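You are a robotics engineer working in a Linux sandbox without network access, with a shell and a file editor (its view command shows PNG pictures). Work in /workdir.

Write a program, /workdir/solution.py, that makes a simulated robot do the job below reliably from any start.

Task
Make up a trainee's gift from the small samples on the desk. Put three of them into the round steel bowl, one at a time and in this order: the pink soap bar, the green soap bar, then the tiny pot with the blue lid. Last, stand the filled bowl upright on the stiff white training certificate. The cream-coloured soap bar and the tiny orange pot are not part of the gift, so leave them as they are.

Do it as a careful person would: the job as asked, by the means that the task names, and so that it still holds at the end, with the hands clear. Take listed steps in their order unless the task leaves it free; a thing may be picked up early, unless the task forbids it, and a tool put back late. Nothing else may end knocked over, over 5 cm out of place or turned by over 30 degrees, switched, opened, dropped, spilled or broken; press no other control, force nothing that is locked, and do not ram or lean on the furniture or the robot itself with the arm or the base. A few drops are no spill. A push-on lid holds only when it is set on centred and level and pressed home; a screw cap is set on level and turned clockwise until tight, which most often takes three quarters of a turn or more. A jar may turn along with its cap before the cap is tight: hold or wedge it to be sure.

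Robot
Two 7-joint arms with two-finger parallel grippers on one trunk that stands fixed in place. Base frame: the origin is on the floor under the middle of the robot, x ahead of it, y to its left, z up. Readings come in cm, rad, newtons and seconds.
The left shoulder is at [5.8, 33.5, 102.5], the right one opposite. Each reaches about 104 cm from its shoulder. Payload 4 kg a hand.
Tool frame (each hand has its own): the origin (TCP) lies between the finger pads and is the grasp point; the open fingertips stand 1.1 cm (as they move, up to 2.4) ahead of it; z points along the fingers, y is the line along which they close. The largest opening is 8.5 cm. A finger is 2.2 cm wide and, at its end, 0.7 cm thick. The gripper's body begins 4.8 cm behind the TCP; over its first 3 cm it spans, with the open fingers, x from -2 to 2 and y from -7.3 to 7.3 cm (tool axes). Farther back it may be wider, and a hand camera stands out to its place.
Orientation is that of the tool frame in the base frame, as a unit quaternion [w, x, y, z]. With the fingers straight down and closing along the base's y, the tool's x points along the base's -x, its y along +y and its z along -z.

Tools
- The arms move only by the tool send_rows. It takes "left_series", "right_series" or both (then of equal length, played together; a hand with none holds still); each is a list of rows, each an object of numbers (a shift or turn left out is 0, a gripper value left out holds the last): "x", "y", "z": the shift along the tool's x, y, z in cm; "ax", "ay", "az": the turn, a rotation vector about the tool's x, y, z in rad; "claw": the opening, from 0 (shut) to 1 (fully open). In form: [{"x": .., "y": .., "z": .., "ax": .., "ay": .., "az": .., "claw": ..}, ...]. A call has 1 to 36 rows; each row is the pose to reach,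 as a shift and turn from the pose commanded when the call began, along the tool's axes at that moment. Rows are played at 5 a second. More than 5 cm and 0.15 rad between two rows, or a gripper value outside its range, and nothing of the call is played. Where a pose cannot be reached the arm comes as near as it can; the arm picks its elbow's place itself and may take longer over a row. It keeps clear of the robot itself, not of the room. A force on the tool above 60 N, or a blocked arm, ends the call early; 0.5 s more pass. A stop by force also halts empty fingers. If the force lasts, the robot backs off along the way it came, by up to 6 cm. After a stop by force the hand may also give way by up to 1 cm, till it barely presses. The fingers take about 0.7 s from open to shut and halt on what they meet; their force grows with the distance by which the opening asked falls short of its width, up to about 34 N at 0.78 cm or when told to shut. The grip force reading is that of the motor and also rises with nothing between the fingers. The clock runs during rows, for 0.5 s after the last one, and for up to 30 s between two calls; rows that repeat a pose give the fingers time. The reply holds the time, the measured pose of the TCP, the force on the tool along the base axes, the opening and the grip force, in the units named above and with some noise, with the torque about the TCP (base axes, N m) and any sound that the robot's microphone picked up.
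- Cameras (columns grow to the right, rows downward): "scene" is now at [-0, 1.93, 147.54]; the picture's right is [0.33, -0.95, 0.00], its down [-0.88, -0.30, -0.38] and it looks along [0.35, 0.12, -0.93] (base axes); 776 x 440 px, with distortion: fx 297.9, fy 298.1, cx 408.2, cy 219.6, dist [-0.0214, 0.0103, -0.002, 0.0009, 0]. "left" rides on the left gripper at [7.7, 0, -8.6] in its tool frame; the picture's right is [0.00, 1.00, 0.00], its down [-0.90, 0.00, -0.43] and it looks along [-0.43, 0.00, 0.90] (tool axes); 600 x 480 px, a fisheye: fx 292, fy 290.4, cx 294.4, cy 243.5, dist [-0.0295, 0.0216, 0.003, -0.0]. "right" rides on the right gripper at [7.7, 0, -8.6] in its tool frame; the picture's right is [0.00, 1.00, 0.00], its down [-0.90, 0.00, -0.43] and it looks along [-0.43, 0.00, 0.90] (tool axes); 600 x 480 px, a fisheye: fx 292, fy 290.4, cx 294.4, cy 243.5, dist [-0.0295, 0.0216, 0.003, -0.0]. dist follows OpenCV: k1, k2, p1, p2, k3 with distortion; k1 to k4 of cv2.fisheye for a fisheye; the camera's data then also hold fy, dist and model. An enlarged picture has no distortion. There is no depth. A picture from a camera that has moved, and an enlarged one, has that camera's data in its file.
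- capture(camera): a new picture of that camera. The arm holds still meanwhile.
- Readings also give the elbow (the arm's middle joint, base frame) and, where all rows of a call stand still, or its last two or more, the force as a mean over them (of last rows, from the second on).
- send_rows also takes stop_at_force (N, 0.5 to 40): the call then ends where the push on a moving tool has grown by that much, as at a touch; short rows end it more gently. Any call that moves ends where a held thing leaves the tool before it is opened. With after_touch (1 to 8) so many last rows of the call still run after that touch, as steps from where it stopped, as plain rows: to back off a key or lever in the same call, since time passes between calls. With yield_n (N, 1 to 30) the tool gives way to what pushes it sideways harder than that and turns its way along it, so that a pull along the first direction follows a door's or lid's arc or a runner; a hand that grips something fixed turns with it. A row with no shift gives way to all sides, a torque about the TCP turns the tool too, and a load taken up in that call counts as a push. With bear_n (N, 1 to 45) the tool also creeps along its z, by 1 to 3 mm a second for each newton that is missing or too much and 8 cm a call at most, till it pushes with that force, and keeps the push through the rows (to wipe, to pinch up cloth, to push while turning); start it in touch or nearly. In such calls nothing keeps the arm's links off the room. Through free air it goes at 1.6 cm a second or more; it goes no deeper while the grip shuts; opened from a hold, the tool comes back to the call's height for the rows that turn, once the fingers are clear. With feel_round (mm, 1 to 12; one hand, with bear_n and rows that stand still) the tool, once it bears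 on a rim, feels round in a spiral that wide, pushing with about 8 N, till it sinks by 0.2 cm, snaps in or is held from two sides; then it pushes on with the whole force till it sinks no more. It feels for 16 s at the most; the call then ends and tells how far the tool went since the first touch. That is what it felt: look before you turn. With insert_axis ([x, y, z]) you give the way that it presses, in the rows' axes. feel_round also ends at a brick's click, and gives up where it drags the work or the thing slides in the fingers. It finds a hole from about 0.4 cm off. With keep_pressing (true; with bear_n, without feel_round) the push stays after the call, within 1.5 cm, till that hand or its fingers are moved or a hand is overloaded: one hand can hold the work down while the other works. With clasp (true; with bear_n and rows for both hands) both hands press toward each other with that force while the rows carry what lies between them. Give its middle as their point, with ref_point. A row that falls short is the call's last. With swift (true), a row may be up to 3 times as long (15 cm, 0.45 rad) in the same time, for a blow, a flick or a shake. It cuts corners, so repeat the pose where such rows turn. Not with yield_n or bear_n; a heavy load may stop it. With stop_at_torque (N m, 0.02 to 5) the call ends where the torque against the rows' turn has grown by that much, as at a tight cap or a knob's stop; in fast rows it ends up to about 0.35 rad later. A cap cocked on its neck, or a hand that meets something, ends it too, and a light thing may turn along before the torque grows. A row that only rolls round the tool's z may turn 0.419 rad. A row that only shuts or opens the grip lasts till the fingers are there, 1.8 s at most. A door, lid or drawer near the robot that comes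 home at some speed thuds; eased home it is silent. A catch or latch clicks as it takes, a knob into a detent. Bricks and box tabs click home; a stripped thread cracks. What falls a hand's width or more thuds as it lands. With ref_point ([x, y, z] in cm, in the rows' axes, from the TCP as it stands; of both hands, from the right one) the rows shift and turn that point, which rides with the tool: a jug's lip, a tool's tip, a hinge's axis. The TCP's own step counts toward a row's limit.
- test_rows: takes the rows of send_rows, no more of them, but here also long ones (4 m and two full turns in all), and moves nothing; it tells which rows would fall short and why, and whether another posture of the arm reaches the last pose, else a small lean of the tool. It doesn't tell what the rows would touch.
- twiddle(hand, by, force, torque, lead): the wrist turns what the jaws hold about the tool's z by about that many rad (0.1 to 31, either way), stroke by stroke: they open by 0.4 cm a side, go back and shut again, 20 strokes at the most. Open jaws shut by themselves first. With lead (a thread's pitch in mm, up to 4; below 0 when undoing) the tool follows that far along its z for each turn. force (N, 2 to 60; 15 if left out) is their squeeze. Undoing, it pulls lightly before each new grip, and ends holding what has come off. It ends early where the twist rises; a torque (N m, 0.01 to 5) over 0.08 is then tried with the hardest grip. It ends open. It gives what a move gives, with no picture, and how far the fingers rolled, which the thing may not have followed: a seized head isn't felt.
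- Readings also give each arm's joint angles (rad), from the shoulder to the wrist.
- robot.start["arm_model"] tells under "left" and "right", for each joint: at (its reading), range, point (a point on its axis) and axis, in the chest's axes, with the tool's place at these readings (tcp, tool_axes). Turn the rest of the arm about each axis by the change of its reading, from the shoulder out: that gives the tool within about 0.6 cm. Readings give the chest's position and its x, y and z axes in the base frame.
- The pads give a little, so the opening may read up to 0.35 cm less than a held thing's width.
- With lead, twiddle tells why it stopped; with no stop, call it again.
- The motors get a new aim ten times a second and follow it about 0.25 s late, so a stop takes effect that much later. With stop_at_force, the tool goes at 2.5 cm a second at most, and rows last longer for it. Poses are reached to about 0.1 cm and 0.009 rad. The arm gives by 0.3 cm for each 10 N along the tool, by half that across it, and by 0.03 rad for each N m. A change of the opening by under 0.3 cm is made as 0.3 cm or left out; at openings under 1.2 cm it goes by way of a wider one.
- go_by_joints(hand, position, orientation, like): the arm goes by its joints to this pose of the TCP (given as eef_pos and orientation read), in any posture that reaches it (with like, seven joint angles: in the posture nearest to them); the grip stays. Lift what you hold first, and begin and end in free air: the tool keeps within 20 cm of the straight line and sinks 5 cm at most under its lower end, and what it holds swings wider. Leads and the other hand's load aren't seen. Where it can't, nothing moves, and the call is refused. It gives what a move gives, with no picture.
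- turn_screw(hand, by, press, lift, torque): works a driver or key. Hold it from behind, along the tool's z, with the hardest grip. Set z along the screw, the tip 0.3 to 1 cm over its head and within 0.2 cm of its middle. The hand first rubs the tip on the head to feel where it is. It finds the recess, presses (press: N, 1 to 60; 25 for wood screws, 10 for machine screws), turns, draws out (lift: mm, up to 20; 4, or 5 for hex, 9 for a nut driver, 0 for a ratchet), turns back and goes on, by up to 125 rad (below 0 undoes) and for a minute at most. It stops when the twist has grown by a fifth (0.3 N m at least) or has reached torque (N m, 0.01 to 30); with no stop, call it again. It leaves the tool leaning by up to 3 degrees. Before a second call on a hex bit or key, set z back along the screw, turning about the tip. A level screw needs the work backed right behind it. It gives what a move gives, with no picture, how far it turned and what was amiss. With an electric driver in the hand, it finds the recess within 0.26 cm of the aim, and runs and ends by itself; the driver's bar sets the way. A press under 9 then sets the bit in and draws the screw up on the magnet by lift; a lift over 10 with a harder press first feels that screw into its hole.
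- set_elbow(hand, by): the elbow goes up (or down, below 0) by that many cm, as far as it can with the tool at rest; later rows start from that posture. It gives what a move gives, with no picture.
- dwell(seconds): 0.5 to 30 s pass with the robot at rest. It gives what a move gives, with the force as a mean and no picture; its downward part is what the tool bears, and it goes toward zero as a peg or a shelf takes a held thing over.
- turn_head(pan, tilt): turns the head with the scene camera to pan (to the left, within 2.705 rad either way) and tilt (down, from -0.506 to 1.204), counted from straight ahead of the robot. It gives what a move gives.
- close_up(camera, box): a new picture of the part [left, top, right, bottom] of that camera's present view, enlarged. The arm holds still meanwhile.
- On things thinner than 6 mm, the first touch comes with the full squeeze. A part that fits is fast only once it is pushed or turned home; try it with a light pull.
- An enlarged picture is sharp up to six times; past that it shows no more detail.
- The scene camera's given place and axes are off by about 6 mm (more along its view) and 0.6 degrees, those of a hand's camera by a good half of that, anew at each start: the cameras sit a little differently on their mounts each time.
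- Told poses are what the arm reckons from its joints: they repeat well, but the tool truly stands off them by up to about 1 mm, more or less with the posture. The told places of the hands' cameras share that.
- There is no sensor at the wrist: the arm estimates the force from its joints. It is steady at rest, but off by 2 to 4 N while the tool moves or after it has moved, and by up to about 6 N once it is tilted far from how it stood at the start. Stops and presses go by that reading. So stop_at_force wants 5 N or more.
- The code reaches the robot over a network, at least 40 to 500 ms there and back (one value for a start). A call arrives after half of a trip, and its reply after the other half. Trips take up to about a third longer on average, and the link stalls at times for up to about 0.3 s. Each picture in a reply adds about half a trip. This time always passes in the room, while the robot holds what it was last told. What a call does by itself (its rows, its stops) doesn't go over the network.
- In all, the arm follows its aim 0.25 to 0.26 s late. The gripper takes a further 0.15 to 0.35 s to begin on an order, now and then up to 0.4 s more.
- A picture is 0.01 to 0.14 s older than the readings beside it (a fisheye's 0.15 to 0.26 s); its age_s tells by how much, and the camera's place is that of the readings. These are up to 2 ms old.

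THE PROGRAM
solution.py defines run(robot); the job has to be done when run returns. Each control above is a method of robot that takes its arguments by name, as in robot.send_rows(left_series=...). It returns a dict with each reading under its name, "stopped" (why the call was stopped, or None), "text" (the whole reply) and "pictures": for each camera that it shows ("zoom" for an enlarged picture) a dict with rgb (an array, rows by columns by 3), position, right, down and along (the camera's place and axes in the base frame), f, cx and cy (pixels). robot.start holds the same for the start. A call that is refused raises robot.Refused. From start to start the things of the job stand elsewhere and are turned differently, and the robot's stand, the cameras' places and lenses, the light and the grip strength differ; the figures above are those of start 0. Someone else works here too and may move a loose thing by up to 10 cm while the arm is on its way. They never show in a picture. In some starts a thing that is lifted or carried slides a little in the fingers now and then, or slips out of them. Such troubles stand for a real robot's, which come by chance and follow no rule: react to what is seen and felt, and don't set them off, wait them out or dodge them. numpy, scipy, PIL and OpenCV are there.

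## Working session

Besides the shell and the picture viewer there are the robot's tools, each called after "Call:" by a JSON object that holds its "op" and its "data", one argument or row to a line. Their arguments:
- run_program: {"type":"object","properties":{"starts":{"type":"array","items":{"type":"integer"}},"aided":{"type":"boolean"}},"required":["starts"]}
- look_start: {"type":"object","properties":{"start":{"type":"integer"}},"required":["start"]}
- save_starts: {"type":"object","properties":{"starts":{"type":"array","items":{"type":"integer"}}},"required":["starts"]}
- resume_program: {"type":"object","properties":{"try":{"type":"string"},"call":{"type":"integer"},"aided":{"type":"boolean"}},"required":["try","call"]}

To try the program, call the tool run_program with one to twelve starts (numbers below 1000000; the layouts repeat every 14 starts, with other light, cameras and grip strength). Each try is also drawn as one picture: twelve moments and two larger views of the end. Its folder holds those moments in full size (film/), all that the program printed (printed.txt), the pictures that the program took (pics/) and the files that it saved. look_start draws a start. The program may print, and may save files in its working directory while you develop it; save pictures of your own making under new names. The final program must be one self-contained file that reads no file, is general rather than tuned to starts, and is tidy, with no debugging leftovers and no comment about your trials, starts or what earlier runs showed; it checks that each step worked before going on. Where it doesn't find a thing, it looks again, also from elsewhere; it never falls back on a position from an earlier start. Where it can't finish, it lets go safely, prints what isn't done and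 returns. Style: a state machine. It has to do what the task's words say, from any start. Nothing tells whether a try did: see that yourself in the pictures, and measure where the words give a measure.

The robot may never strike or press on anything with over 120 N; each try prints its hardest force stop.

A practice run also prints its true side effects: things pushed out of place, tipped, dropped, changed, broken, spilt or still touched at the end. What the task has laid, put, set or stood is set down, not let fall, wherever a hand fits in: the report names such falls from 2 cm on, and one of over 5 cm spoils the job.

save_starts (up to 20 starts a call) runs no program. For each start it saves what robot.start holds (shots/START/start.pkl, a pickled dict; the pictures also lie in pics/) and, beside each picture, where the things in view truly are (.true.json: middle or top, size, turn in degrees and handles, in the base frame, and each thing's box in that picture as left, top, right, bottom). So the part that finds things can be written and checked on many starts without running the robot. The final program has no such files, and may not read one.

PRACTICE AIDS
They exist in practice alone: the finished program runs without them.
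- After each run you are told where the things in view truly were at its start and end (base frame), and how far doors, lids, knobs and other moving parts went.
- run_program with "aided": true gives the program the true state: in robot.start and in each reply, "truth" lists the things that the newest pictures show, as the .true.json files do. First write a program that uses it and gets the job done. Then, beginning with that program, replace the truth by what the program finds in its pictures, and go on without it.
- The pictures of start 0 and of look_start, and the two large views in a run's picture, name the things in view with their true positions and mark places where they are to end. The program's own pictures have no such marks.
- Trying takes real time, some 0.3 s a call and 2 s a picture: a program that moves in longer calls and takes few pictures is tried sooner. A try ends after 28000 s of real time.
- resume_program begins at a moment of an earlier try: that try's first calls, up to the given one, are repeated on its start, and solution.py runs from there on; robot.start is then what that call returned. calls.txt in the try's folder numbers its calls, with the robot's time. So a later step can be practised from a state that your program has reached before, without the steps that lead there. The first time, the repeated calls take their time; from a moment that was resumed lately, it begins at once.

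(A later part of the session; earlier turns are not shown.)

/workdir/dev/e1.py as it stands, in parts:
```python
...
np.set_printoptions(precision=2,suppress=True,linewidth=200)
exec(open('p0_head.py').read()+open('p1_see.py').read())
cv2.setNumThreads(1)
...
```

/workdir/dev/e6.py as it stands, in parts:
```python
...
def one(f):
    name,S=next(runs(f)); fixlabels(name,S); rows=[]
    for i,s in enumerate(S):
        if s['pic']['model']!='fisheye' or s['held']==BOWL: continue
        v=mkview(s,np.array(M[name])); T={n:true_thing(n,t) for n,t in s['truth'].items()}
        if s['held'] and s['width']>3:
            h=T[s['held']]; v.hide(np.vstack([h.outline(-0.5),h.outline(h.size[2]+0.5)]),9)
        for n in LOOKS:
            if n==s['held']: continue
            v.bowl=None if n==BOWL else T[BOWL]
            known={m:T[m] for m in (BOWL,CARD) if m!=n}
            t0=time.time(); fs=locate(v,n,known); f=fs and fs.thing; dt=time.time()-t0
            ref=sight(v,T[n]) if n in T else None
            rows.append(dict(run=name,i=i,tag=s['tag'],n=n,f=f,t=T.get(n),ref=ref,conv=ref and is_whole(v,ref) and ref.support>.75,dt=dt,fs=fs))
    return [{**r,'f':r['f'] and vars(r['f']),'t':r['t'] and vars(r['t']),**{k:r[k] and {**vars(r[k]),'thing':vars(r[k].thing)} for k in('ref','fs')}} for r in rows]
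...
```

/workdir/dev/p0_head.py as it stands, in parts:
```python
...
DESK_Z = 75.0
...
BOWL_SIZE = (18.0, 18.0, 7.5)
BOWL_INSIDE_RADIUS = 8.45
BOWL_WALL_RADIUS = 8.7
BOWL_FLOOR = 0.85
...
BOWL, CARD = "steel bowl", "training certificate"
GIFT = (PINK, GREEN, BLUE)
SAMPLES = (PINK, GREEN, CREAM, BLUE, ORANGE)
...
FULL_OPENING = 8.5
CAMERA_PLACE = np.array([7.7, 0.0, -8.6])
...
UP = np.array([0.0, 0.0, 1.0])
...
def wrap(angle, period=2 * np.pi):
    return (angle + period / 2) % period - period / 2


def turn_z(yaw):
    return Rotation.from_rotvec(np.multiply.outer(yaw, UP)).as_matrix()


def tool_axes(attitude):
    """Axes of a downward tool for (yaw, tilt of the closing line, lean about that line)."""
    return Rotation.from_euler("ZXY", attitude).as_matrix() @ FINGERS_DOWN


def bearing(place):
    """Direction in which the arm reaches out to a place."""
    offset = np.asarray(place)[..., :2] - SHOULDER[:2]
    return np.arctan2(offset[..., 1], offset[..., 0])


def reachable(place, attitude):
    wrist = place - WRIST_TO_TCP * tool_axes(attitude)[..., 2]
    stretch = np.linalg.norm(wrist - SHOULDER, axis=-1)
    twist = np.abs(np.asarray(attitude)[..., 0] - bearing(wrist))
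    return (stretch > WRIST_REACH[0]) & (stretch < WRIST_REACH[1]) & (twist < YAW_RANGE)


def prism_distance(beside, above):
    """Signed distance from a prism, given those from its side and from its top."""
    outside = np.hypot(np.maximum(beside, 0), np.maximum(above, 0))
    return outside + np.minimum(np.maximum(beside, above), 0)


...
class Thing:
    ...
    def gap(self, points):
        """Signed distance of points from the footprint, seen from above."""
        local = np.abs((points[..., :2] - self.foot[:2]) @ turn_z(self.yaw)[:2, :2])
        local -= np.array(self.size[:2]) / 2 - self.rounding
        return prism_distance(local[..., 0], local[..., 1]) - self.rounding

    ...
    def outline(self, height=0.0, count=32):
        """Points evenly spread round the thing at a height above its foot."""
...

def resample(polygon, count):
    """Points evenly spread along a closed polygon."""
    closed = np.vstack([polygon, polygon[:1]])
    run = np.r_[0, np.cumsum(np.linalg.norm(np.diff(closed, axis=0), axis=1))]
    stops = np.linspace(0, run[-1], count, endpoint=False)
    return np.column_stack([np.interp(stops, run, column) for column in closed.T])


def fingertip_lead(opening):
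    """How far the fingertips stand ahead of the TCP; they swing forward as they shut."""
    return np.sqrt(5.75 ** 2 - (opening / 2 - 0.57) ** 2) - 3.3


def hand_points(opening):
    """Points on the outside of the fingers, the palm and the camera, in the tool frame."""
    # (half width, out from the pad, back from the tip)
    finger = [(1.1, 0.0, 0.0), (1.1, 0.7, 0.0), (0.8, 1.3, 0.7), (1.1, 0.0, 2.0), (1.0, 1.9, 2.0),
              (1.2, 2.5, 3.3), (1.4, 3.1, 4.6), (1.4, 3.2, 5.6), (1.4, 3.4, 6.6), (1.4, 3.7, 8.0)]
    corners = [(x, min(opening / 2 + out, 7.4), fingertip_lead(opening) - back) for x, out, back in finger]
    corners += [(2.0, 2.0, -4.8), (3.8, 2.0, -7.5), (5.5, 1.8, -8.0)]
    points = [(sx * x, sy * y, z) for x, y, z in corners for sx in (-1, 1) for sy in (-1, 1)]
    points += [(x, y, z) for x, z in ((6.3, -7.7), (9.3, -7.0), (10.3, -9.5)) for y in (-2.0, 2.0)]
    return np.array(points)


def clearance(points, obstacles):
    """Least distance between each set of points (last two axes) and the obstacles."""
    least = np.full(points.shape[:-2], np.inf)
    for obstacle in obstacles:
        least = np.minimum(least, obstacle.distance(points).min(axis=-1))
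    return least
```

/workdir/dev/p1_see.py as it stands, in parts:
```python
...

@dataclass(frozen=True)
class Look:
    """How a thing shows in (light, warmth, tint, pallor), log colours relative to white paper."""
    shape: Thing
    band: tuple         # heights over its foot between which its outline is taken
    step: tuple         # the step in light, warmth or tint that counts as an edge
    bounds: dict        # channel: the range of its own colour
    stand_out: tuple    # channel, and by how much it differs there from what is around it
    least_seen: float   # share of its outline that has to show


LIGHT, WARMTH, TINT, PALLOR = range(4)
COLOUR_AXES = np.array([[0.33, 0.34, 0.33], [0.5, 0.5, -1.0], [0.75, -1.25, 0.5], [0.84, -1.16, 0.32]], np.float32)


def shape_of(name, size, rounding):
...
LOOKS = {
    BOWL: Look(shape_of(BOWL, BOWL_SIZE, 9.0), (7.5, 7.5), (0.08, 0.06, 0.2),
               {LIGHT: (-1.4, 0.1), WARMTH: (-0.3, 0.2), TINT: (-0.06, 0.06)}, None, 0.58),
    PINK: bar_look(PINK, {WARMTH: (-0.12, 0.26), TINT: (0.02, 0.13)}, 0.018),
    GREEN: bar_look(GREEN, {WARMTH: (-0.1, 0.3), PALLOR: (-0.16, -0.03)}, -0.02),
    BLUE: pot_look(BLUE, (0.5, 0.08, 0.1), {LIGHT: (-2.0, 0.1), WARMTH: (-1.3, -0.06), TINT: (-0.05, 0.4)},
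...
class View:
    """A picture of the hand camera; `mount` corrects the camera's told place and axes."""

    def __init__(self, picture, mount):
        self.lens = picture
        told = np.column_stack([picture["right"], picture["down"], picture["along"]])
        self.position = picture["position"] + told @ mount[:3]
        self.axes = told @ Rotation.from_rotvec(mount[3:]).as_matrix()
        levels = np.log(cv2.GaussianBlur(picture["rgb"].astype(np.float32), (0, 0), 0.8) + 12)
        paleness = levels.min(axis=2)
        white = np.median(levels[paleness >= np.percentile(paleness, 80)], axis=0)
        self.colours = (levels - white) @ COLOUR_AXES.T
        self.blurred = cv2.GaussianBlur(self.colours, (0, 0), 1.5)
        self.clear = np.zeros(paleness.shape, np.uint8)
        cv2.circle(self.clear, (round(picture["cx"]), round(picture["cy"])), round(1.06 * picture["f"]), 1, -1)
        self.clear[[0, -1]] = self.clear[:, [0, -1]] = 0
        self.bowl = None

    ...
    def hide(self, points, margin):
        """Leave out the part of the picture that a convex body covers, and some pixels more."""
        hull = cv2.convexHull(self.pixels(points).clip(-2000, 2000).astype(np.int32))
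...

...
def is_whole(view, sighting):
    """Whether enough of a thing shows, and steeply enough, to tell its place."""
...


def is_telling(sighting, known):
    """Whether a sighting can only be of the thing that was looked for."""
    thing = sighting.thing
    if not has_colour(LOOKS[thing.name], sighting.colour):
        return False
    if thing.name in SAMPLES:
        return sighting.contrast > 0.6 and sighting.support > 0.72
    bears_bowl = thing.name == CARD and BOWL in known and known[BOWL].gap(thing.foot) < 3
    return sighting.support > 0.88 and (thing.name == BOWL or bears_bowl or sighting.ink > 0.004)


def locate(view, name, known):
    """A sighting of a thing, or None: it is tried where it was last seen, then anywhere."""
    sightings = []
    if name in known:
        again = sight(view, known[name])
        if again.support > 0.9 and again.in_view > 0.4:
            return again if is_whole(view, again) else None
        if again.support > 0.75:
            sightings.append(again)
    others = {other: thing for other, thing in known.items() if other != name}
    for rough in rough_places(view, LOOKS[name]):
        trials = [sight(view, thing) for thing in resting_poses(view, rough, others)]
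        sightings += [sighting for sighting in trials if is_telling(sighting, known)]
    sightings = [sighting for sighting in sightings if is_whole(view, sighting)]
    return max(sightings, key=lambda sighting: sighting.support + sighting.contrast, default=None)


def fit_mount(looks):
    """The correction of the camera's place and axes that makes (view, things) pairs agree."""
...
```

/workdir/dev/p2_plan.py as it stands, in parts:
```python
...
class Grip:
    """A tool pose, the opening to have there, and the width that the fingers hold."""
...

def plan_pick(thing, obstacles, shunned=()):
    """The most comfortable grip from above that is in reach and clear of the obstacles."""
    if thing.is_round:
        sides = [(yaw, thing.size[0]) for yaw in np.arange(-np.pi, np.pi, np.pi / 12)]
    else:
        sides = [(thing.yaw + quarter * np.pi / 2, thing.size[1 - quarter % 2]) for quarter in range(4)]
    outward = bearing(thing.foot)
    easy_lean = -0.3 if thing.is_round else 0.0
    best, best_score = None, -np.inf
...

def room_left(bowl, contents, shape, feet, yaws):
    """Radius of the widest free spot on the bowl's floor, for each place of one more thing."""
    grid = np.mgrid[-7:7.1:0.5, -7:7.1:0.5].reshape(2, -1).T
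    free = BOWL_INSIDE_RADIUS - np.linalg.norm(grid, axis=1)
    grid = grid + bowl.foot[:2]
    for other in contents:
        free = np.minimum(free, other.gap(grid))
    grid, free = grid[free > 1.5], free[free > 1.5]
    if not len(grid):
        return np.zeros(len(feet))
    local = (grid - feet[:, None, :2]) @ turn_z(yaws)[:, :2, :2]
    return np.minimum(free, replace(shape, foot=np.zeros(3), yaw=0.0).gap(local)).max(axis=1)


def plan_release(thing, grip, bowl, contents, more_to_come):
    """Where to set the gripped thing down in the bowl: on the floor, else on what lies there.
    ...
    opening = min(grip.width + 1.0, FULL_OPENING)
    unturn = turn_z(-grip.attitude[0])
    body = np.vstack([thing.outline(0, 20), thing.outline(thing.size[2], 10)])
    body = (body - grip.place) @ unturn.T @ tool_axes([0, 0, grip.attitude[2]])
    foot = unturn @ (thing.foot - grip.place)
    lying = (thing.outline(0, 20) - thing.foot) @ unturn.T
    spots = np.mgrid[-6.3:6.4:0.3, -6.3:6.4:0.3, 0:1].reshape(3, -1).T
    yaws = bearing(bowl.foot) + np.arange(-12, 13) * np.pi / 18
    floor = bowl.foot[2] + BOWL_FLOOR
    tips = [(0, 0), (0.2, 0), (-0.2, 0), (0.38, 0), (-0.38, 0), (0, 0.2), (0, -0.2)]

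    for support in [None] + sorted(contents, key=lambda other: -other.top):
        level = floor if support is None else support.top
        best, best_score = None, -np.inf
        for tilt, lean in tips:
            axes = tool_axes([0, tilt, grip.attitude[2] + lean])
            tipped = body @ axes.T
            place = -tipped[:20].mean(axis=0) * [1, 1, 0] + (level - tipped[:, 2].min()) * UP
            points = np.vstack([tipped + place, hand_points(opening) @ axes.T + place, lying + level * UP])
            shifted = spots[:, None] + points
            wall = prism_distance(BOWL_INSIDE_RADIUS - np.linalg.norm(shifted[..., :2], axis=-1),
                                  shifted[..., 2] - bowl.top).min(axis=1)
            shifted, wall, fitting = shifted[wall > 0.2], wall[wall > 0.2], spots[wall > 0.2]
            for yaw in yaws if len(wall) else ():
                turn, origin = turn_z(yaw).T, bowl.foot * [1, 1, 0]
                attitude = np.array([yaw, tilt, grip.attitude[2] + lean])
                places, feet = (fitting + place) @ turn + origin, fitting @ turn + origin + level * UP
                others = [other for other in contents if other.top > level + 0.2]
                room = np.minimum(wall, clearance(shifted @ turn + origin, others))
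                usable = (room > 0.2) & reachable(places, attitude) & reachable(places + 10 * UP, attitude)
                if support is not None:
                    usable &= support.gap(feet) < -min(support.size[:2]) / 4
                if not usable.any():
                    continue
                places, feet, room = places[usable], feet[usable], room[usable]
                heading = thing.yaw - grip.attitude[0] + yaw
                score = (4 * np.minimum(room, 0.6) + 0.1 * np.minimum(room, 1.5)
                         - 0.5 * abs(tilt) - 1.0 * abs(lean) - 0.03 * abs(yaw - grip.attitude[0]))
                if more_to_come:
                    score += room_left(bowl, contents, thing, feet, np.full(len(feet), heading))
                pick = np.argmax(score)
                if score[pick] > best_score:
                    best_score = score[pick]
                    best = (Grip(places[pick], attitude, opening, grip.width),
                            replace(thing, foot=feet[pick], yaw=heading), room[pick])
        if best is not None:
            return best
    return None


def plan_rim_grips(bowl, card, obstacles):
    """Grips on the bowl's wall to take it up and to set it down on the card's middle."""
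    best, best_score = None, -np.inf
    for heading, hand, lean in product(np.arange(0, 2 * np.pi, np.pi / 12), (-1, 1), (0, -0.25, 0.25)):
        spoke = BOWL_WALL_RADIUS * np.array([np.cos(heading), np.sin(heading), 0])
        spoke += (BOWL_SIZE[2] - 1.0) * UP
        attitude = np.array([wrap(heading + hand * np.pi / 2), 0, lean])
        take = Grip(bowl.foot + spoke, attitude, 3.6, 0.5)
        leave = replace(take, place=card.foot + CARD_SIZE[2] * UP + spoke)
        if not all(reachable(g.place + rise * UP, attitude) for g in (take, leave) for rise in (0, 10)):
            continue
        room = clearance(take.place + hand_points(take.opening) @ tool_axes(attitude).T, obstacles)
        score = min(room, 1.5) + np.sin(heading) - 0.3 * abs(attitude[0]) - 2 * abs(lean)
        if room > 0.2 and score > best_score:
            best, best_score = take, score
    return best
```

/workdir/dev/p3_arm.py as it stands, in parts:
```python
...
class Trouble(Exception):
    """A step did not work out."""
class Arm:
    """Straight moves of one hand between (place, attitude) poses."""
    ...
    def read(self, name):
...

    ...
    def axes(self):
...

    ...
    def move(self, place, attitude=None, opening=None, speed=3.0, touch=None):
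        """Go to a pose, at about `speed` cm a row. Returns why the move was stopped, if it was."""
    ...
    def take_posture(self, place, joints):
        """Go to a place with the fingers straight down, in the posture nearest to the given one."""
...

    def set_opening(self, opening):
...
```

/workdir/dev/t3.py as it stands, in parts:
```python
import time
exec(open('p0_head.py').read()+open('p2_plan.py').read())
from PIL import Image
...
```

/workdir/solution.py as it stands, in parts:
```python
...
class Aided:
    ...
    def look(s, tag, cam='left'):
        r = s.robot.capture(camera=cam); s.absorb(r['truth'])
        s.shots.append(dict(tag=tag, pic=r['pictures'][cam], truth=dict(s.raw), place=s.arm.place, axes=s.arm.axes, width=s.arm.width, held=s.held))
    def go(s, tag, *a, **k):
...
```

```bash
cd /workdir/dev; python3 - <<'EOF'
s=open('p0_head.py').read()
s=s.replace('''def resample(polygon, count):''','''@dataclass(frozen=True)
class Wall:
    """The bowl as an obstacle for what is inside it."""
    bowl: Thing

    def distance(self, points):
        inward = BOWL_INSIDE_RADIUS - np.linalg.norm(points[..., :2] - self.bowl.foot[:2], axis=-1)
        return prism_distance(inward, points[..., 2] - self.bowl.top)


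def apart(thing, other):
    return np.linalg.norm(thing.foot - other.foot)


def resample(polygon, count):''')
open('p0_head.py','w').write(s)

s=open('p1_see.py').read()
s=s.replace("return sighting.contrast > 0.6 and sighting.support > 0.72","return sighting.support > (0.72 if sighting.contrast > 0.6 else 0.95)")
s=s.replace('''    """A sighting of a thing, or None: it is tried where it was last seen, then anywhere."""''','''    """Where the picture shows a thing, or None: it is tried where it was last seen, then anywhere."""''')
s=s.replace("return again if is_whole(view, again) else None","return again.thing if is_whole(view, again) else None")
s=s.replace("    return max(sightings, key=lambda sighting: sighting.support + sighting.contrast, default=None)",
"    return max(sightings, key=lambda sighting: sighting.support + sighting.contrast).thing if sightings else None")
s=s.replace('''    def __init__(self, picture, mount):
        self.lens = picture''','''    def __init__(self, picture, mount):
        self.lens = picture''')
open('p1_see.py','w').write(s)
s=open('e6.py').read()
s=s.replace("fs=locate(v,n,known); f=fs and fs.thing;","f=locate(v,n,known); fs=f and sight(v,f,0.2);")
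open('e6.py','w').write(s)

s=open('p2_plan.py').read()
s=s.replace('''def plan_pick(thing, obstacles, shunned=()):''','''def plan_look(spot, distance, swing):
    """A tool pose from which the camera looks down on a spot, leaning outward if it must, or None."""
    for lean in np.arange(0, -0.8, -0.1):
        attitude = np.array([bearing(spot) + swing, lean * np.sin(swing), lean * np.cos(swing)])
        place = spot - tool_axes(attitude) @ (CAMERA_PLACE + distance * np.array([-0.1, 0, 1]))
        if reachable(place, attitude):
            return place, attitude
    return None


def plan_pick(thing, obstacles, shunned):''')
s=s.replace('''            wall = prism_distance(BOWL_INSIDE_RADIUS - np.linalg.norm(shifted[..., :2], axis=-1),
                                  shifted[..., 2] - bowl.top).min(axis=1)
''','''            wall = clearance(shifted + origin, [Wall(bowl)])
''')
s=s.replace("turn, origin = turn_z(yaw).T, bowl.foot * [1, 1, 0]","turn = turn_z(yaw).T")
s=s.replace("    floor = bowl.foot[2] + BOWL_FLOOR\n","    origin = bowl.foot * [1, 1, 0]\n")
s=s.replace('''    for support in [None] + sorted(contents, key=lambda other: -other.top):
        level = floor if support is None else support.top
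''','''    for support in [bowl] + sorted(contents, key=lambda other: -other.top):
        level = support.bearing_level
''')
s=s.replace("if support is not None:","if support is not bowl:")
s=s.replace("replace(thing, foot=feet[pick], yaw=heading), room[pick])","replace(thing, foot=feet[pick], yaw=heading))")
a=s.index('def plan_rim_grips')
s=s[:a]+'''def plan_rim_grip(bowl, card, obstacles, shunned):
    """A grip on the bowl's wall that is in reach both where it stands and on the card."""
    best, best_score = None, -np.inf
    for heading, hand, lean in product(np.arange(0, 2 * np.pi, np.pi / 12), (-1, 1), (0, -0.25, 0.25)):
        spoke = BOWL_WALL_RADIUS * np.array([np.cos(heading), np.sin(heading), 0])
        spoke += (BOWL_SIZE[2] - 1.0) * UP
        attitude = np.array([wrap(heading + hand * np.pi / 2), 0, lean])
        grip = Grip(bowl.foot + spoke, attitude, 3.6, 0.45)
        if not all(reachable(foot + spoke + rise * UP, attitude)
                   for foot in (bowl.foot, card.crown) for rise in (0, 10)):
            continue
        room = clearance(grip.place + hand_points(grip.opening) @ tool_axes(attitude).T, obstacles)
        score = min(room, 1.5) + np.sin(heading) - 0.3 * abs(attitude[0]) - 2 * abs(lean)
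        score -= sum(abs(wrap(attitude[0] - other)) < 0.4 for other in shunned)
        if room > 0.2 and score > best_score:
            best, best_score = grip, score
    return best


'''
open('p2_plan.py','w').write(s)
EOF
cat > p4_job.py <<'EOF'
# ---------------------------------------------------------------- the job

HOME = np.array([57.0, 16.0, 108.0])
HOME_JOINTS = (0.25, 0.4, 0.0, 1.25, 0.0, 1.5, -0.3)
PARKING = np.array([36.0, -42.0, 114.0])
SEARCH_SPOTS = ((62, 16), (36, 10), (62, -10), (62, 42), (38, 38), (76, 0), (76, 30))
SAFE_Z = 87.0
HOVER = 10.0
MOST_TROUBLES = 6


class Job:
    """The state machine. A state is a method that returns the next state, or raises Trouble."""

    def __init__(self, robot):
        self.robot = robot
        self.arm = Arm(robot, "left")
        self.mount = np.zeros(6)
        self.things = {}                    # where each thing was last seen or put
        self.seen = []                      # names of the things in the newest picture
        self.doubted = {}                   # places that a look from close by did not bear out
        self.target = None                  # name of the thing to move
        self.grip = None                    # how it is taken up
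        self.held = None                    # the thing in the fingers, as it lay at that grip
        self.release = self.landing = None  # how it is set down, and where it then lies
        self.placed = set()
        self.shunned = defaultdict(list)    # yaws of grips that did not work
        self.troubles = Counter()
        self.resume = self.prepare

    def run(self):
        state = self.prepare
        while state is not None:
            try:
                state = state()
            except (Trouble, self.robot.Refused) as trouble:
                print(f"{state.__name__}: {trouble}")
                self.troubles[self.target] += 1
                if state == self.give_up:
                    return
                state = self.recover if self.troubles[self.target] <= MOST_TROUBLES else self.give_up

    # states

    def prepare(self):
        """Park the right arm out of the way and bring the left one over the desk."""
        right, mirror = Arm(self.robot, "right"), [1, -1, 1]
        right.set_opening(FULL_OPENING)
        swing = bearing(right.place * mirror) - bearing(PARKING * mirror)
        stopped = right.move(PARKING, right.attitude + [swing, 0, 0])
        if stopped and right.place[1] > -25:
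            raise Trouble(f"the right arm is in the way: {stopped}")
        self.arm.take_posture(HOME, HOME_JOINTS)
        self.resume = self.calibrate
        return self.calibrate

    def calibrate(self):
        """See the same things from three sides, which tells how the camera sits on its mount."""
        view = self.look()
        looks = [(view, [self.things[name] for name in self.seen])]
        if BOWL not in self.things:
            self.find(BOWL)
        for swing in (1.4, -1.4):
            view = self.look_at(self.things[BOWL].crown, 22, swing)
            looks.append((view, [self.things[name] for name in self.seen]))
        self.mount = fit_mount(looks)
        self.resume = self.review
        return self.review

    def review(self):
        """Check how the last step came out, and choose the next thing to move."""
        self.find(BOWL)
        if self.target in GIFT and self.target not in self.seen:
            self.search(self.target)
        for name in GIFT:
            if not self.is_in_bowl(name):
                self.placed.discard(name)
            if name not in self.placed:
                self.target = name
                if not self.is_in_bowl(name) or self.plan_grip() is not None:
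                    return self.approach
                self.placed.add(name)
        self.target = BOWL
        if not self.search(CARD) and CARD not in self.things:
            raise Trouble(f"the {CARD} is nowhere to be seen")
        if BOWL in self.placed and self.bowl_offset() < 2.0:
            return self.finish
        return self.approach

    def approach(self):
        """Hover over the target until it is seen to lie where the grip was planned."""
        if self.target not in self.things:
            self.find(self.target)
        for _ in range(4):
            expected = self.things[self.target]
            self.hover()
            self.look()
            if self.target not in self.seen:
                self.find(self.target)
            if apart(expected, self.things[self.target]) < 0.7:
                self.hover()
                return self.grasp
        raise Trouble(f"the {self.target} does not stay in one place")

    def grasp(self):
        """Go down round the target, make sure that it is there, and shut the fingers on it."""
        grip = self.grip
        self.shunned[self.target].append(grip.attitude[0])
        self.go(grip.place, grip.attitude, speed=0.6, touch=8)
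        if not self.has_stayed(self.target):
            raise Trouble(f"the {self.target} is not between the fingers")
        self.arm.set_opening(0)
        if abs(self.arm.width - grip.width) > 0.3:
            raise Trouble(f"the fingers have not caught the {self.target} well")
        self.shunned[self.target].pop()
        self.held = centred(self.things[self.target], grip)
        return self.carry_bowl if self.target == BOWL else self.carry_sample

    def carry_sample(self):
        """Bring the sample over a free spot in the bowl, and make sure that the bowl is still there."""
        self.go(self.grip.place + (HOVER + 0.5) * UP, speed=2.0)
        for _ in range(4):
            contents = [other for other in self.contents() if other.name != self.target]
            plan = plan_release(self.held, self.grip, self.things[BOWL], contents, self.target != GIFT[-1])
            if plan is None:
                raise Trouble(f"there is no room for the {self.target} in the bowl")
            self.release, self.landing = plan
            self.go(self.release.place + (HOVER - 0.5) * UP, self.release.attitude, speed=2.5)
            if self.has_stayed(BOWL):
                return self.set_down
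            self.find(BOWL)
        raise Trouble(f"the {BOWL} does not stay in one place")

    def carry_bowl(self):
        """Bring the bowl over the certificate's middle, just clear of what lies on the way."""
        self.landing = replace(self.held, foot=self.things[CARD].crown)
        self.release = replace(self.grip, place=self.grip.place + self.landing.foot - self.held.foot)
        way = np.linspace(self.held.foot, self.landing.foot, 30)
        passed = [other.top for other in self.things.values() if other.name in SAMPLES
                  and not self.is_in_bowl(other.name) and other.gap(way).min() < BOWL_SIZE[0] / 2 + 0.3]
        height = self.grip.place[2] - self.held.foot[2] + max(passed + [self.landing.foot[2] + 0.5]) + 2.8
        self.go([*self.grip.place[:2], height], speed=1.0)
        self.go([*self.release.place[:2], height], speed=1.5)
        return self.set_down

    def set_down(self):
        """Lower the held thing until it rests at the planned height, then let go and rise."""
        if not self.lower(self.release):
            raise Trouble(f"something is in the way under the {self.target}")
        self.let_go(self.release.opening, self.landing)
        self.placed.add(self.target)
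        return self.review

    def recover(self):
        """Put back what is held, clear the desk and start the step anew."""
        self.put_back()
        self.arm.take_posture(HOME, HOME_JOINTS)
        return self.resume

    def finish(self):
        self.go(HOME, np.zeros(3))
        print("The gift is made up and stands on the certificate.")

    def give_up(self):
        undone = [f"the {name} is not in the bowl" for name in GIFT if not self.is_in_bowl(name)]
        print("Not done: " + "; ".join(undone + [f"the bowl is not known to stand on the {CARD}"]) + ".")
        self.put_back()
        self.go(HOME, np.zeros(3))

    # what is where

    def is_in_bowl(self, name):
        return name in self.things and BOWL in self.things and self.things[BOWL].gap(self.things[name].foot) < 0

    def contents(self):
        return [self.things[name] for name in SAMPLES if self.is_in_bowl(name)]

    def bowl_offset(self):
        return np.linalg.norm((self.things[BOWL].foot - self.things[CARD].foot)[:2])

    def note(self, thing):
        """Record where a thing is; what lies in the bowl moves with the bowl."""
        if thing.name == BOWL:
            for other in self.contents():
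                self.things[other.name] = replace(other, foot=other.foot + thing.foot - self.things[BOWL].foot)
        self.things[thing.name] = thing

    # looking

    def take_view(self):
        """A new picture, without the parts that the hand and its load cover."""
        view = View(self.robot.capture(camera="left")["pictures"]["left"], self.mount)
        parts = [(part, margin) for part, margin in hand_parts(self.arm.width)]
        if self.held is not None:
            load = np.vstack([self.held.outline(-1.0), self.held.outline(self.held.size[2] + 0.5)])
            parts.append(((load - self.grip.place) @ tool_axes(self.grip.attitude), 9))
        for part, margin in parts:
            view.hide(self.arm.place + part @ self.arm.axes.T, margin)
        return view

    def look(self):
        """Take a picture and note where it shows things."""
        view, self.seen = self.take_view(), []
        for name in LOOKS:
            if self.held is not None and name == self.target:
                continue
            view.bowl = None if name == BOWL else self.things.get(BOWL)
            thing = locate(view, name, self.things)
            if thing is None:
                continue
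            doubles = [other.name for other in self.things.values() if other.name != name
                       and {name, other.name} <= set(SAMPLES) and apart(thing, other) < 2.0]
            if not any(double in self.seen for double in doubles):
                for double in doubles:
                    del self.things[double]
                self.note(thing)
                self.seen.append(name)
        view.bowl = None
        return view

    def look_at(self, spot, distance, swing=0.0):
        self.rise()
        pose = plan_look(spot, distance, swing)
        if pose is not None:
            self.go(*pose, opening=FULL_OPENING if self.held is None else None)
        return self.look()

    def search(self, name):
        """Look for a thing: from over its last place, from round about there, then all over the desk."""
        stands = []
        if name in self.things:
            spot, distance = self.things[name].crown, 36 if name == CARD else 26
            stands += [(spot, distance, 0.0), (spot, distance + 8, 1.3)]
            stands += [(spot + turn_z(heading) @ [10, 0, 0], distance + 4, 0.0) for heading in (2.1, 0, -2.1)]
        stands += [(np.array([x, y, DESK_Z]), 38, 0.0) for x, y in SEARCH_SPOTS]
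        for stand in stands:
            self.look_at(*stand)
            if name in self.seen:
                return True
        return False

    def find(self, name):
        if not self.search(name):
            raise Trouble(f"the {name} is nowhere to be seen")

    def has_stayed(self, name):
        """Check from close by that a thing is at its place, unless it was found there after a like doubt."""
        thing, doubted = self.things[name], self.doubted.pop(name, None)
        if doubted is not None and apart(thing, doubted) < 0.7:
            return True
        view = self.take_view()
        view.bowl = None if name == BOWL else self.things[BOWL]
        again = sight(view, thing)
        if again.support > 0.7 and apart(again.thing, thing) < 0.7:
            return True
        self.doubted[name] = thing
        return False

    # moving

    def go(self, place, attitude=None, opening=None, speed=3.0, touch=None):
        stopped = self.arm.move(place, attitude, opening, speed, touch)
        self.check_hold()
        if stopped:
            raise Trouble(stopped)

    def check_hold(self):
        """If the load has slipped out, it is taken to lie under the hand until it is seen."""
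        if self.held is not None and self.arm.width < self.grip.width / 3:
            foot = self.held.foot + self.arm.place - self.grip.place
            self.note(replace(self.held, foot=np.array([*foot[:2], DESK_Z])))
            self.held = None
            raise Trouble(f"the {self.target} has slipped out of the fingers")

    def rise(self):
        if self.arm.place[2] < SAFE_Z - 1:
            self.go([*self.arm.place[:2], max(SAFE_Z, self.arm.place[2] + 8)], speed=1.5)

    def plan_grip(self):
        thing, shunned = self.things[self.target], self.shunned[self.target]
        obstacles = [Wall(other) if other.name == BOWL and self.is_in_bowl(self.target) else other
                     for other in self.things.values() if other is not thing and other.top > thing.foot[2] + 0.6]
        if self.target == BOWL:
            return plan_rim_grip(thing, self.things[CARD], obstacles, shunned)
        return plan_pick(thing, obstacles, shunned)

    def hover(self):
        self.grip = self.plan_grip()
        if self.grip is None:
            raise Trouble(f"there is no room for the hand at the {self.target}")
        self.go(self.grip.place + HOVER * UP, self.grip.attitude, self.grip.opening)

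    def lower(self, grip):
        """Lower the held thing till it bears on something; tells whether that is at the grip's height."""
        for _ in range(3):
            self.arm.move(grip.place - 1.0 * UP, grip.attitude, speed=0.4, touch=6)
            self.check_hold()
            if self.arm.place[2] < grip.place[2] + 1.5:
                return True
        return False

    def let_go(self, opening, lying):
        self.arm.set_opening(opening)
        self.held = None
        self.note(lying)
        self.rise()

    def put_back(self):
        """Empty the hand, setting its load down where it was taken up, and rise clear of the desk."""
        if self.held is None:
            if self.grip is not None and self.arm.width < self.grip.opening - 0.5:
                self.arm.set_opening(self.grip.opening)
            self.rise()
            return
        self.rise()
        self.go([*self.grip.place[:2], max(self.grip.place[2] + 4, SAFE_Z)], self.grip.attitude)
        self.lower(self.grip)
        self.let_go(self.grip.opening, self.held)


def run(robot):
    Job(robot).run()
EOF
python3 - <<'EOF'
s=open('/workdir/dev/p0_head.py').read()
a=s.index('def hand_points'); b=s.index('def clearance')
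s=s[:a]+'''def hand_parts(opening):
    """Corners of the two fingers, the palm and the camera, in the tool frame."""
    def mirrored(corners):
        return np.array([(side * x, y, z) for x, y, z in corners for side in (-1, 1)])

    # (half width, out from the pad, back from the tip)
    profile = [(1.1, 0.0, 0.0), (1.1, 0.7, 0.0), (0.8, 1.3, 0.7), (1.1, 0.0, 2.0), (1.0, 1.9, 2.0),
               (1.2, 2.5, 3.3), (1.4, 3.1, 4.6), (1.4, 3.2, 5.6), (1.4, 3.4, 6.6), (1.4, 3.7, 8.0)]
    finger = mirrored((x, min(opening / 2 + out, 7.4), fingertip_lead(opening) - back) for x, out, back in profile)
    palm = mirrored((x, y, z) for x, z in ((2.0, -4.8), (3.8, -7.5)) for y in (-2.0, 2.0))
    camera = [(x, y, z) for x, z in ((-5.5, -8.0), (5.5, -8.0), (6.3, -7.7), (9.3, -7.0), (10.3, -9.5))
              for y in (-2.0, 2.0)]
    return finger, finger * [1, -1, 1], palm, np.array(camera)


def hand_points(opening):
    return np.vstack(hand_parts(opening))


'''+s[b:]
open('/workdir/dev/p0_head.py','w').write(s)
s=open('/workdir/dev/p4_job.py').read()
s=s.replace("parts = [(part, margin) for part, margin in hand_parts(self.arm.width)]","parts = list(zip(hand_parts(self.arm.width), (6, 6, 1)))")
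open('/workdir/dev/p4_job.py','w').write(s)
s=open('/workdir/dev/p2_plan.py').read()
s=s.replace('''def room_left(''','''def centred(thing, grip):
    """A sample as the closing fingers push it: midway between them and square to them."""
    if thing.name == BOWL:
        return thing
    across = turn_z(grip.attitude[0])[:, 1]
    middle = grip.place + tool_axes(grip.attitude)[:, 2] * (fingertip_lead(grip.width) - 0.8)
    return replace(thing, foot=thing.foot + across * ((middle - thing.foot) @ across),
                   yaw=thing.yaw + wrap(grip.attitude[0] - thing.yaw, np.pi / 2))


def room_left(''')
open('/workdir/dev/p2_plan.py','w').write(s)
EOF
cat > p5_dev.py <<'EOF'


# ---- development logging
import pickle, functools
LOG = open('log.txt', 'w'); SHOTS = []
np.set_printoptions(precision=2, suppress=True, linewidth=200)
def log(*a): print(*a, file=LOG, flush=True)
def d(t): return '%s(%.1f %.1f %.1f %.0f)' % (t.name.replace('pot with the ', '')[:5], *t.foot, np.degrees(wrap(t.yaw, np.pi)))
def hook(cls, name, after):
    old = getattr(cls, name)
    @functools.wraps(old)
    def new(self, *a, **k):
        r = old(self, *a, **k); after(self, r, a, k); return r
    setattr(cls, name, new)
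def state(name):
    old = getattr(Job, name)
    @functools.wraps(old)
    def new(self):
        log('==', name, self.target, 't=%.0f' % self.arm.reading['time'])
        try: return old(self)
        except Trouble as e: log('TROUBLE', e); raise
    setattr(Job, name, new)
for n in 'prepare calibrate review approach grasp carry_sample carry_bowl set_down recover finish give_up'.split(): state(n)
hook(Arm, 'move', lambda s, r, a, k: log('  move', s.place.round(1), s.attitude.round(2), 'off', (s.place - a[0]).round(1), 'w', s.width, (r or '')[:70]))
hook(Arm, 'set_opening', lambda s, r, a, k: log('  opening', a[0], s.width))
def shot(s, v, a, k):
    SHOTS.append(dict(pic=v.lens, place=s.arm.place, axes=s.arm.axes, width=s.arm.width, mount=s.mount, clear=v.clear.copy(), target=s.target,
                      things={n: vars(t) for n, t in s.things.items()}, held=s.held is not None)); log('  pic', len(SHOTS) - 1)
hook(Job, 'take_view', shot)
hook(Job, 'look', lambda s, r, a, k: log('  seen', *[d(s.things[n]) for n in s.seen]))
hook(Job, 'calibrate', lambda s, r, a, k: log('  mount', s.mount[:3], s.mount[3:] * 57.3))
hook(Job, 'carry_sample', lambda s, r, a, k: log('  landing', d(s.landing)))
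_sight = sight; LAST = []
def sight(*a, **k):
    LAST[:] = [_sight(*a, **k)]; return LAST[0]
hook(Job, 'has_stayed', lambda s, r, a, k: log('  stayed', r, a[0], 'view %.2f sup %.2f' % (LAST[0].in_view, LAST[0].support), LAST[0].thing.foot - s.things[a[0]].foot))
def run(robot):
    job = Job(robot)
    try: job.run()
    finally:
        log('END', *[d(t) for t in job.things.values()]); pickle.dump(SHOTS, open('shots.pkl', 'wb'))
EOF
cat > mk.sh <<'EOF'
#!/bin/sh
cd /workdir/dev; cat p0_head.py p1_see.py p2_plan.py p3_arm.py p4_job.py "$@" > ../solution.py; python3 -c "import ast;ast.parse(open('../solution.py').read())"; wc -l ../solution.py
EOF
chmod +x mk.sh; ./mk.sh p5_dev.py
```

```text
1046 ../solution.py
```

Call:
{"op": "run_program", "data": {
  "starts": [0]
}}

```text
start 0: the program ran to its end; ended at 212 s after 98 calls; force stops 0; side effects: certificate was pushed out of place; picture: runs/011_start0/film.png
truly, at the start (base frame, cm): unstamped soap bar middle [60.0, -6.0, 76.2], turned 90.0 degrees; steel wash bowl middle [55.0, 25.0, 78.8], turned 90.0 degrees; unstamped soap bar middle [68.0, 4.0, 76.2], turned 90.0 degrees; sample pot middle [68.0, 14.0, 76.4], turned 90.0 degrees; certificate holder middle [30.8, 3.9, 75.2], turned 91.0 degrees; toner box lid middle [29.2, -29.8, 87.2], turned to 4.6 degrees (shut 0.0, open 130.0); large white wrapping sheet middle [62.2, 25.5, 75.0], its own corners [[76.6, -13.0, 75.0], [83.6, 60.6, 75.0], [47.8, 64.1, 75.1], [40.7, -9.6, 75.0]], 100% lying open; unstamped soap bar middle [57.0, 44.0, 76.2], turned 90.0 degrees; sample pot middle [71.0, 26.0, 76.4], turned 90.0 degrees; green folder middle [36.2, 49.5, 75.5], its own corners [[43.9, 36.2, 75.3], [44.8, 62.2, 75.5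], [28.4, 62.8, 75.5], [27.5, 36.8, 75.4]], 100% lying open; toner box middle [28.8, -29.8, 80.6], turned 92.0 degrees; new toner cartridge middle [28.8, -29.8, 79.4], turned 92.0 degrees; red board folder middle [36.6, 54.5, 75.2], turned 87.0 degrees
truly, at the end (base frame, cm): unstamped soap bar middle [23.8, -0.7, 77.6], turned 121.0 degrees; steel wash bowl middle [20.1, 0.0, 79.2], turned 94.0 degrees; unstamped soap bar middle [17.6, -2.8, 77.6], turned -149.0 degrees; sample pot middle [21.5, -6.3, 77.8], turned 31.0 degrees; certificate holder middle [19.7, 0.0, 75.2], turned 98.0 degrees; toner box lid middle [29.2, -29.8, 87.2], turned to 4.6 degrees (shut 0.0, open 130.0); large white wrapping sheet middle [62.0, 25.1, 75.0], its own corners [[76.4, -13.5, 75.0], [83.4, 60.2, 75.0], [47.6, 63.6, 75.1], [40.6, -10.1, 75.0]], 100% lying open; sample pot middle [70.8, 25.6, 76.4], turned 90.0 degrees; toner box middle [28.8, -29.8, 80.6], turned 92.0 degrees; new toner cartridge middle [28.8, -29.8, 79.4], turned 92.0 degrees; unstamped soap bar middle [56.8, 43.6, 76.2], turned 90.0 degrees
truly, parts that move: toner box lid turns from 0 (shut) to 130 (open) degrees: 4.6 at the start, 4.6 to 4.6 on the way, 4.6 at the end
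set_down: something is in the way under the steel bowl
The gift is made up and stands on the certificate.
```

```bash
cd /workdir/runs/011_start0; cut -c1-170 log.txt
```

```text
== prepare None t=0
  opening 8.5 8.52
  move [ 36. -42. 114.] [-2.87  0.   -0.  ] off [0. 0. 0.] w 8.52 
== calibrate None t=13
  pic 0
  seen steel(54.8 25.5 75.0 0) pink (60.0 -6.0 75.0 89) green(68.1 4.1 75.0 90) blue (68.1 14.3 75.0 0) cream(57.0 45.1 75.0 90) orang(71.2 26.6 75.0 0) train(30.5 4.3 75
  move [53.  20.4 95.9] [ 1.25  0.01 -0.01] off [-0.1  0.   0. ] w 8.52 
  pic 1
  seen green(68.1 3.5 75.0 90) blue (68.1 13.7 75.0 0) orang(71.1 25.9 75.0 0)
  move [54.8 31.  95.8] [-1.56  0.    0.  ] off [-0.   0.  -0.1] w 8.52 
  pic 2
  seen blue (68.8 13.6 75.0 0) cream(57.5 44.4 75.0 -90) orang(71.9 25.9 75.0 0)
  mount [ 0.07 -0.34  0.74] [-0.07  0.47  0.24]
== review None t=25
  move [ 49.8  26.3 100. ] [-0.16 -0.   -0.  ] off [ 0.1 -0.   0. ] w 8.52 
  pic 3
  seen steel(55.1 24.9 75.0 0) pink (60.0 -5.9 75.0 90) green(68.0 4.0 75.0 86) blue (68.1 13.9 75.0 0) cream(57.1 43.9 75.0 90) train(30.9 3.9 75.0 -89)
== approach pink soap bar t=30
  move [60.  -5.9 87.5] [-1.57 -0.01  0.01] off [-0.   0.  -0.2] w 8.52 
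  pic 4
  seen pink (60.2 -6.1 75.0 -90)
  move [60.2 -6.  87.7] [-1.57 -0.   -0.  ] off [0.  0.1 0. ] w 8.52 
== grasp pink soap bar t=36
  move [60.2 -6.1 77.7] [-1.57  0.01 -0.  ] off [-0. -0.  0.] w 8.52 
  pic 5
  stayed True pink soap bar view 1.00 sup 0.89 [-0.11 -0.03  0.  ]
  opening 0 5.21
== carry_sample pink soap bar t=43
  move [60.3 -6.1 88.1] [-1.57  0.   -0.  ] off [ 0.1  0.  -0. ] w 5.21 
  move [57.4 26.3 88.9] [-1.04  0.38  0.  ] off [-0.1 -0.   0.1] w 5.21 
  pic 6
  stayed True steel bowl view 0.52 sup 1.00 [0.13 0.11 0.  ]
  landing pink (58.4 26.9 75.8 -60)
== set_down pink soap bar t=50
  move [57.6 26.3 79.4] [-1.05  0.38  0.  ] off [ 0.  -0.1  1.1] w 5.21 stopped in row 13 (left hand): the force on the tool changed by as muc
  opening 6.2 6.19
  move [57.6 26.4 87.4] [-1.05  0.38 -0.  ] off [-0.1  0.1  0. ] w 6.19 
== review pink soap bar t=60
  move [50.  25.8 99.9] [-0.17 -0.    0.  ] off [ 0.  0. -0.] w 8.52 
  pic 7
  seen steel(55.1 25.0 75.0 0) pink (58.3 26.8 75.8 -60) blue (68.0 13.9 75.0 0) cream(57.1 43.9 75.0 -90) train(30.9 3.9 75.0 -89)
== approach green soap bar t=63
  move [68.1  4.  87.6] [-1.64 -0.    0.01] off [ 0.   0.1 -0.1] w 8.52 
  pic 8
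  seen green(68.1 3.9 75.0 90) blue (68.1 13.8 75.0 0)
  move [68.1  3.9 87.8] [-1.57  0.   -0.01] off [0.  0.  0.1] w 8.52 
== grasp green soap bar t=69
  move [68.2  3.9 77.6] [-1.57 -0.    0.  ] off [ 0.1 -0.  -0.1] w 8.52 
  pic 9
  stayed True green soap bar view 1.00 sup 1.00 [ 0.   -0.06  0.  ]
  opening 0 5.21
== carry_sample green soap bar t=76
  move [68.   3.8 88.1] [-1.57 -0.    0.  ] off [-0.1 -0.  -0. ] w 5.21 
  move [51.8 24.2 88.5] [0.52 0.2  0.  ] off [0.  0.1 0. ] w 5.21 
  pic 10
  stayed True steel bowl view 0.69 sup 1.00 [ 0.02 -0.02  0.  ]
  landing green(51.5 24.6 75.8 30)
== set_down green soap bar t=83
  move [51.7 24.1 79.3] [0.52 0.2  0.01] off [-0.  -0.   1.3] w 5.21 stopped in row 12 (left hand): the force on the tool changed by as muc
  opening 6.2 6.19
  move [51.7 24.1 87.4] [0.52 0.21 0.  ] off [ 0.  -0.1  0.1] w 6.19 
== review green soap bar t=93
  move [50.  25.9 99.9] [-0.16  0.   -0.  ] off [-0.  0. -0.] w 8.52 
  pic 11
  seen steel(55.2 25.0 75.0 0) pink (58.4 26.8 75.8 -59) green(51.6 24.3 75.8 30) blue (68.1 13.9 75.0 0) cream(57.1 43.9 75.0 -90) train(30.9 3.9 75.0 -89)
== approach pot with the blue lid t=95
  move [67.6 13.9 87.7] [-0.27 -0.01 -0.29] off [-0.1 -0.2 -0.1] w 7.13 
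  pic 12
  seen blue (68.1 13.9 75.0 0) orang(71.2 25.8 75.0 0)
  move [67.7 14.  87.9] [-0.26  0.01 -0.3 ] off [-0.  0.  0.] w 7.13 
== grasp pot with the blue lid t=101
  move [67.8 14.  77.8] [-0.26  0.   -0.3 ] off [ 0. -0.  0.] w 7.13 
  pic 13
  stayed True pot with the blue lid view 1.00 sup 1.00 [0.03 0.03 0.  ]
  opening 0 3.77
== carry_sample pot with the blue lid t=108
  move [67.7 14.  88.3] [-0.26  0.   -0.3 ] off [-0. -0.  0.] w 3.77 
  move [56.  20.5 88.1] [-1.39 -0.   -0.3 ] off [ 0.   0.1 -0.1] w 3.77 
  pic 14
  stayed True steel bowl view 0.43 sup 0.95 [0.16 0.08 0.  ]
  landing blue (56.1 20.0 75.8 -80)
== set_down pot with the blue lid t=114
  move [56.  20.4 79.3] [-1.4 -0.  -0.3] off [ 0.  -0.   1.6] w 3.77 stopped in row 11 (left hand): the force on the tool changed by as muc
  opening 4.9 4.97
  move [56.  20.4 87.3] [-1.4 -0.  -0.3] off [-0.  0.  0.] w 4.97 
== review pot with the blue lid t=124
  move [50.2 25.8 99.8] [-0.17 -0.   -0.  ] off [ 0.  -0.1 -0.1] w 8.52 
  pic 15
  seen steel(55.2 25.1 75.0 0) pink (58.4 26.9 75.8 -59) green(51.6 24.4 75.8 30) blue (56.2 20.1 75.8 -80) cream(57.1 43.9 75.0 90) train(30.9 4.0 75.0 -89)
  move [ 28.2   7.1 102.9] [-0.86  0.    0.  ] off [-0.  0.  0.] w 8.52 
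  pic 16
  seen steel(55.1 25.0 75.0 0) pink (58.6 27.1 75.8 -62) train(30.9 3.8 75.0 -89)
== approach steel bowl t=131
  move [52.9 33.3 91.3] [ 0.26 -0.01  0.  ] off [ 0.1 -0.1 -0.2] w 3.65 
  pic 17
  seen steel(55.2 25.0 75.0 0) pink (58.4 26.9 75.8 -59) green(51.5 24.3 75.8 31) blue (56.2 20.0 75.8 -80) cream(57.1 43.9 75.0 90) orang(71.0 25.9 75.0 0)
  move [52.9 33.3 91.6] [0.26 0.   0.01] off [ 0.  -0.1  0.1] w 3.65 
== grasp steel bowl t=136
  move [53.  33.4 81.5] [ 0.26 -0.   -0.  ] off [ 0.  0. -0.] w 3.65 
  pic 18
  stayed True steel bowl view 0.48 sup 1.00 [ 0.08 -0.06  0.  ]
  opening 0 0.29
== carry_bowl steel bowl t=143
  move [53.  33.5 85.3] [ 0.26 -0.   -0.  ] off [ 0.   0.1 -0. ] w 0.29 
  move [28.7 12.2 85.2] [ 0.26 -0.   -0.  ] off [ 0.1 -0.  -0.1] w 0.29 
== set_down steel bowl t=150
  move [28.6 12.2 84.9] [ 0.26 -0.   -0.  ] off [ 0.  -0.1  3.9] w 0.29 stopped in row 3 (left hand): the force on the tool changed by as much
  move [28.6 12.2 84.9] [ 0.26 -0.    0.  ] off [ 0.  -0.   3.9] w 0.29 stopped in row 2 (left hand): the force on the tool changed by as much
  move [28.6 12.2 84.9] [ 0.26 -0.    0.  ] off [ 0.  -0.   3.9] w 0.29 stopped in row 2 (left hand): the force on the tool changed by as much
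TROUBLE something is in the way under the steel bowl
== recover steel bowl t=153
  move [28.6 12.1 92.9] [ 0.26  0.   -0.01] off [-0.  -0.1  0. ] w 0.43 
  move [52.8 33.5 86.8] [ 0.27  0.   -0.  ] off [-0.1  0.1 -0.2] w 0.31 
  move [52.9 33.4 84.6] [ 0.26 -0.    0.01] off [-0.   0.   4.1] w 0.29 stopped in row 8 (left hand): the force on the tool changed by as much
  move [53.  33.5 84.6] [ 0.26 -0.    0.01] off [0.  0.  4.1] w 0.29 stopped in row 2 (left hand): the force on the tool changed by as much
  move [53.  33.4 84.6] [ 0.26 -0.    0.01] off [0.  0.  4.1] w 0.29 stopped in row 2 (left hand): the force on the tool changed by as much
  opening 3.6 3.6
  move [52.9 33.4 92.6] [0.26 0.   0.  ] off [-0.1 -0.1  0.1] w 3.6 
== review steel bowl t=169
  move [ 50.1  25.9 100. ] [-0.17  0.01  0.  ] off [-0.1  0.   0.1] w 8.52 
  pic 19
  seen steel(55.5 25.2 75.0 0) pink (59.2 24.3 75.8 -60) green(53.0 22.4 75.8 29) blue (56.7 18.9 75.8 -80) cream(56.8 43.4 75.0 90)
  move [ 28.2   7.  102.8] [-0.87  0.    0.  ] off [-0.   0.1 -0.1] w 8.52 
  pic 20
  seen pink (60.3 25.1 75.8 -59) train(19.8 0.1 75.0 -82)
== approach steel bowl t=174
  move [55.5 33.9 91.5] [ 0. -0.  0.] off [-0.   0.1  0. ] w 3.65 
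  pic 21
  seen steel(55.5 25.1 75.0 0) pink (59.3 24.1 75.8 -61) green(52.5 22.0 75.8 29) blue (56.7 18.7 75.8 -80) cream(56.9 43.4 75.0 -90) orang(70.9 25.5 75.0 0)
  move [55.5 33.8 91.5] [-0.  0.  0.] off [0. 0. 0.] w 3.65 
== grasp steel bowl t=181
  move [55.5 33.8 81.5] [ 0.01 -0.    0.  ] off [-0. -0. -0.] w 3.65 
  pic 22
  stayed True steel bowl view 0.49 sup 1.00 [0.11 0.06 0.  ]
  opening 0 0.53
== carry_bowl steel bowl t=188
  move [55.5 33.8 85.3] [ 0.01  0.01 -0.  ] off [ 0. -0. -0.] w 0.53 
  move [19.8  8.8 85.3] [ 0.01  0.01 -0.  ] off [ 0.1 -0.   0. ] w 0.53 
== set_down steel bowl t=197
  move [19.8  8.8 82. ] [-0.   -0.02 -0.01] off [-0.  -0.1  1. ] w 0.53 stopped in row 11 (left hand): the force on the tool changed by as muc
  opening 3.6 3.6
  move [19.8  8.8 90. ] [-0. -0. -0.] off [ 0. -0.  0.] w 3.6 
== review steel bowl t=203
  move [ 17.8   4.8 100.4] [-1.18  0.   -0.  ] off [-0. -0. -0.] w 8.52 
  pic 23
  seen steel(20.1 -0.0 75.5 0) pink (23.9 -0.8 76.3 -59) green(17.8 -2.9 76.3 31) blue (21.6 -6.3 76.3 -80) train(19.7 0.0 75.0 -82)
  move [ 18.1   3.8 102.8] [-1.17  0.    0.01] off [ 0.  -0.1 -0.1] w 8.52 
  pic 24
  seen steel(20.0 -0.1 75.5 0) pink (23.9 -0.8 76.3 -59) green(17.7 -2.9 76.3 31) blue (21.5 -6.3 76.3 -80) train(19.7 0.0 75.0 -82)
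== finish steel bowl t=208
  move [ 57.   16.1 107.9] [0.   0.   0.01] off [ 0.   0.1 -0.1] w 8.52 
END steel(20.0 -0.1 75.5 0) pink (23.9 -0.8 76.3 -59) green(17.7 -2.9 76.3 31) blue (21.5 -6.3 76.3 -80) cream(56.9 43.4 75.0 -90) orang(70.9 25.5 75.0 0) train(19.7 0.0 
```

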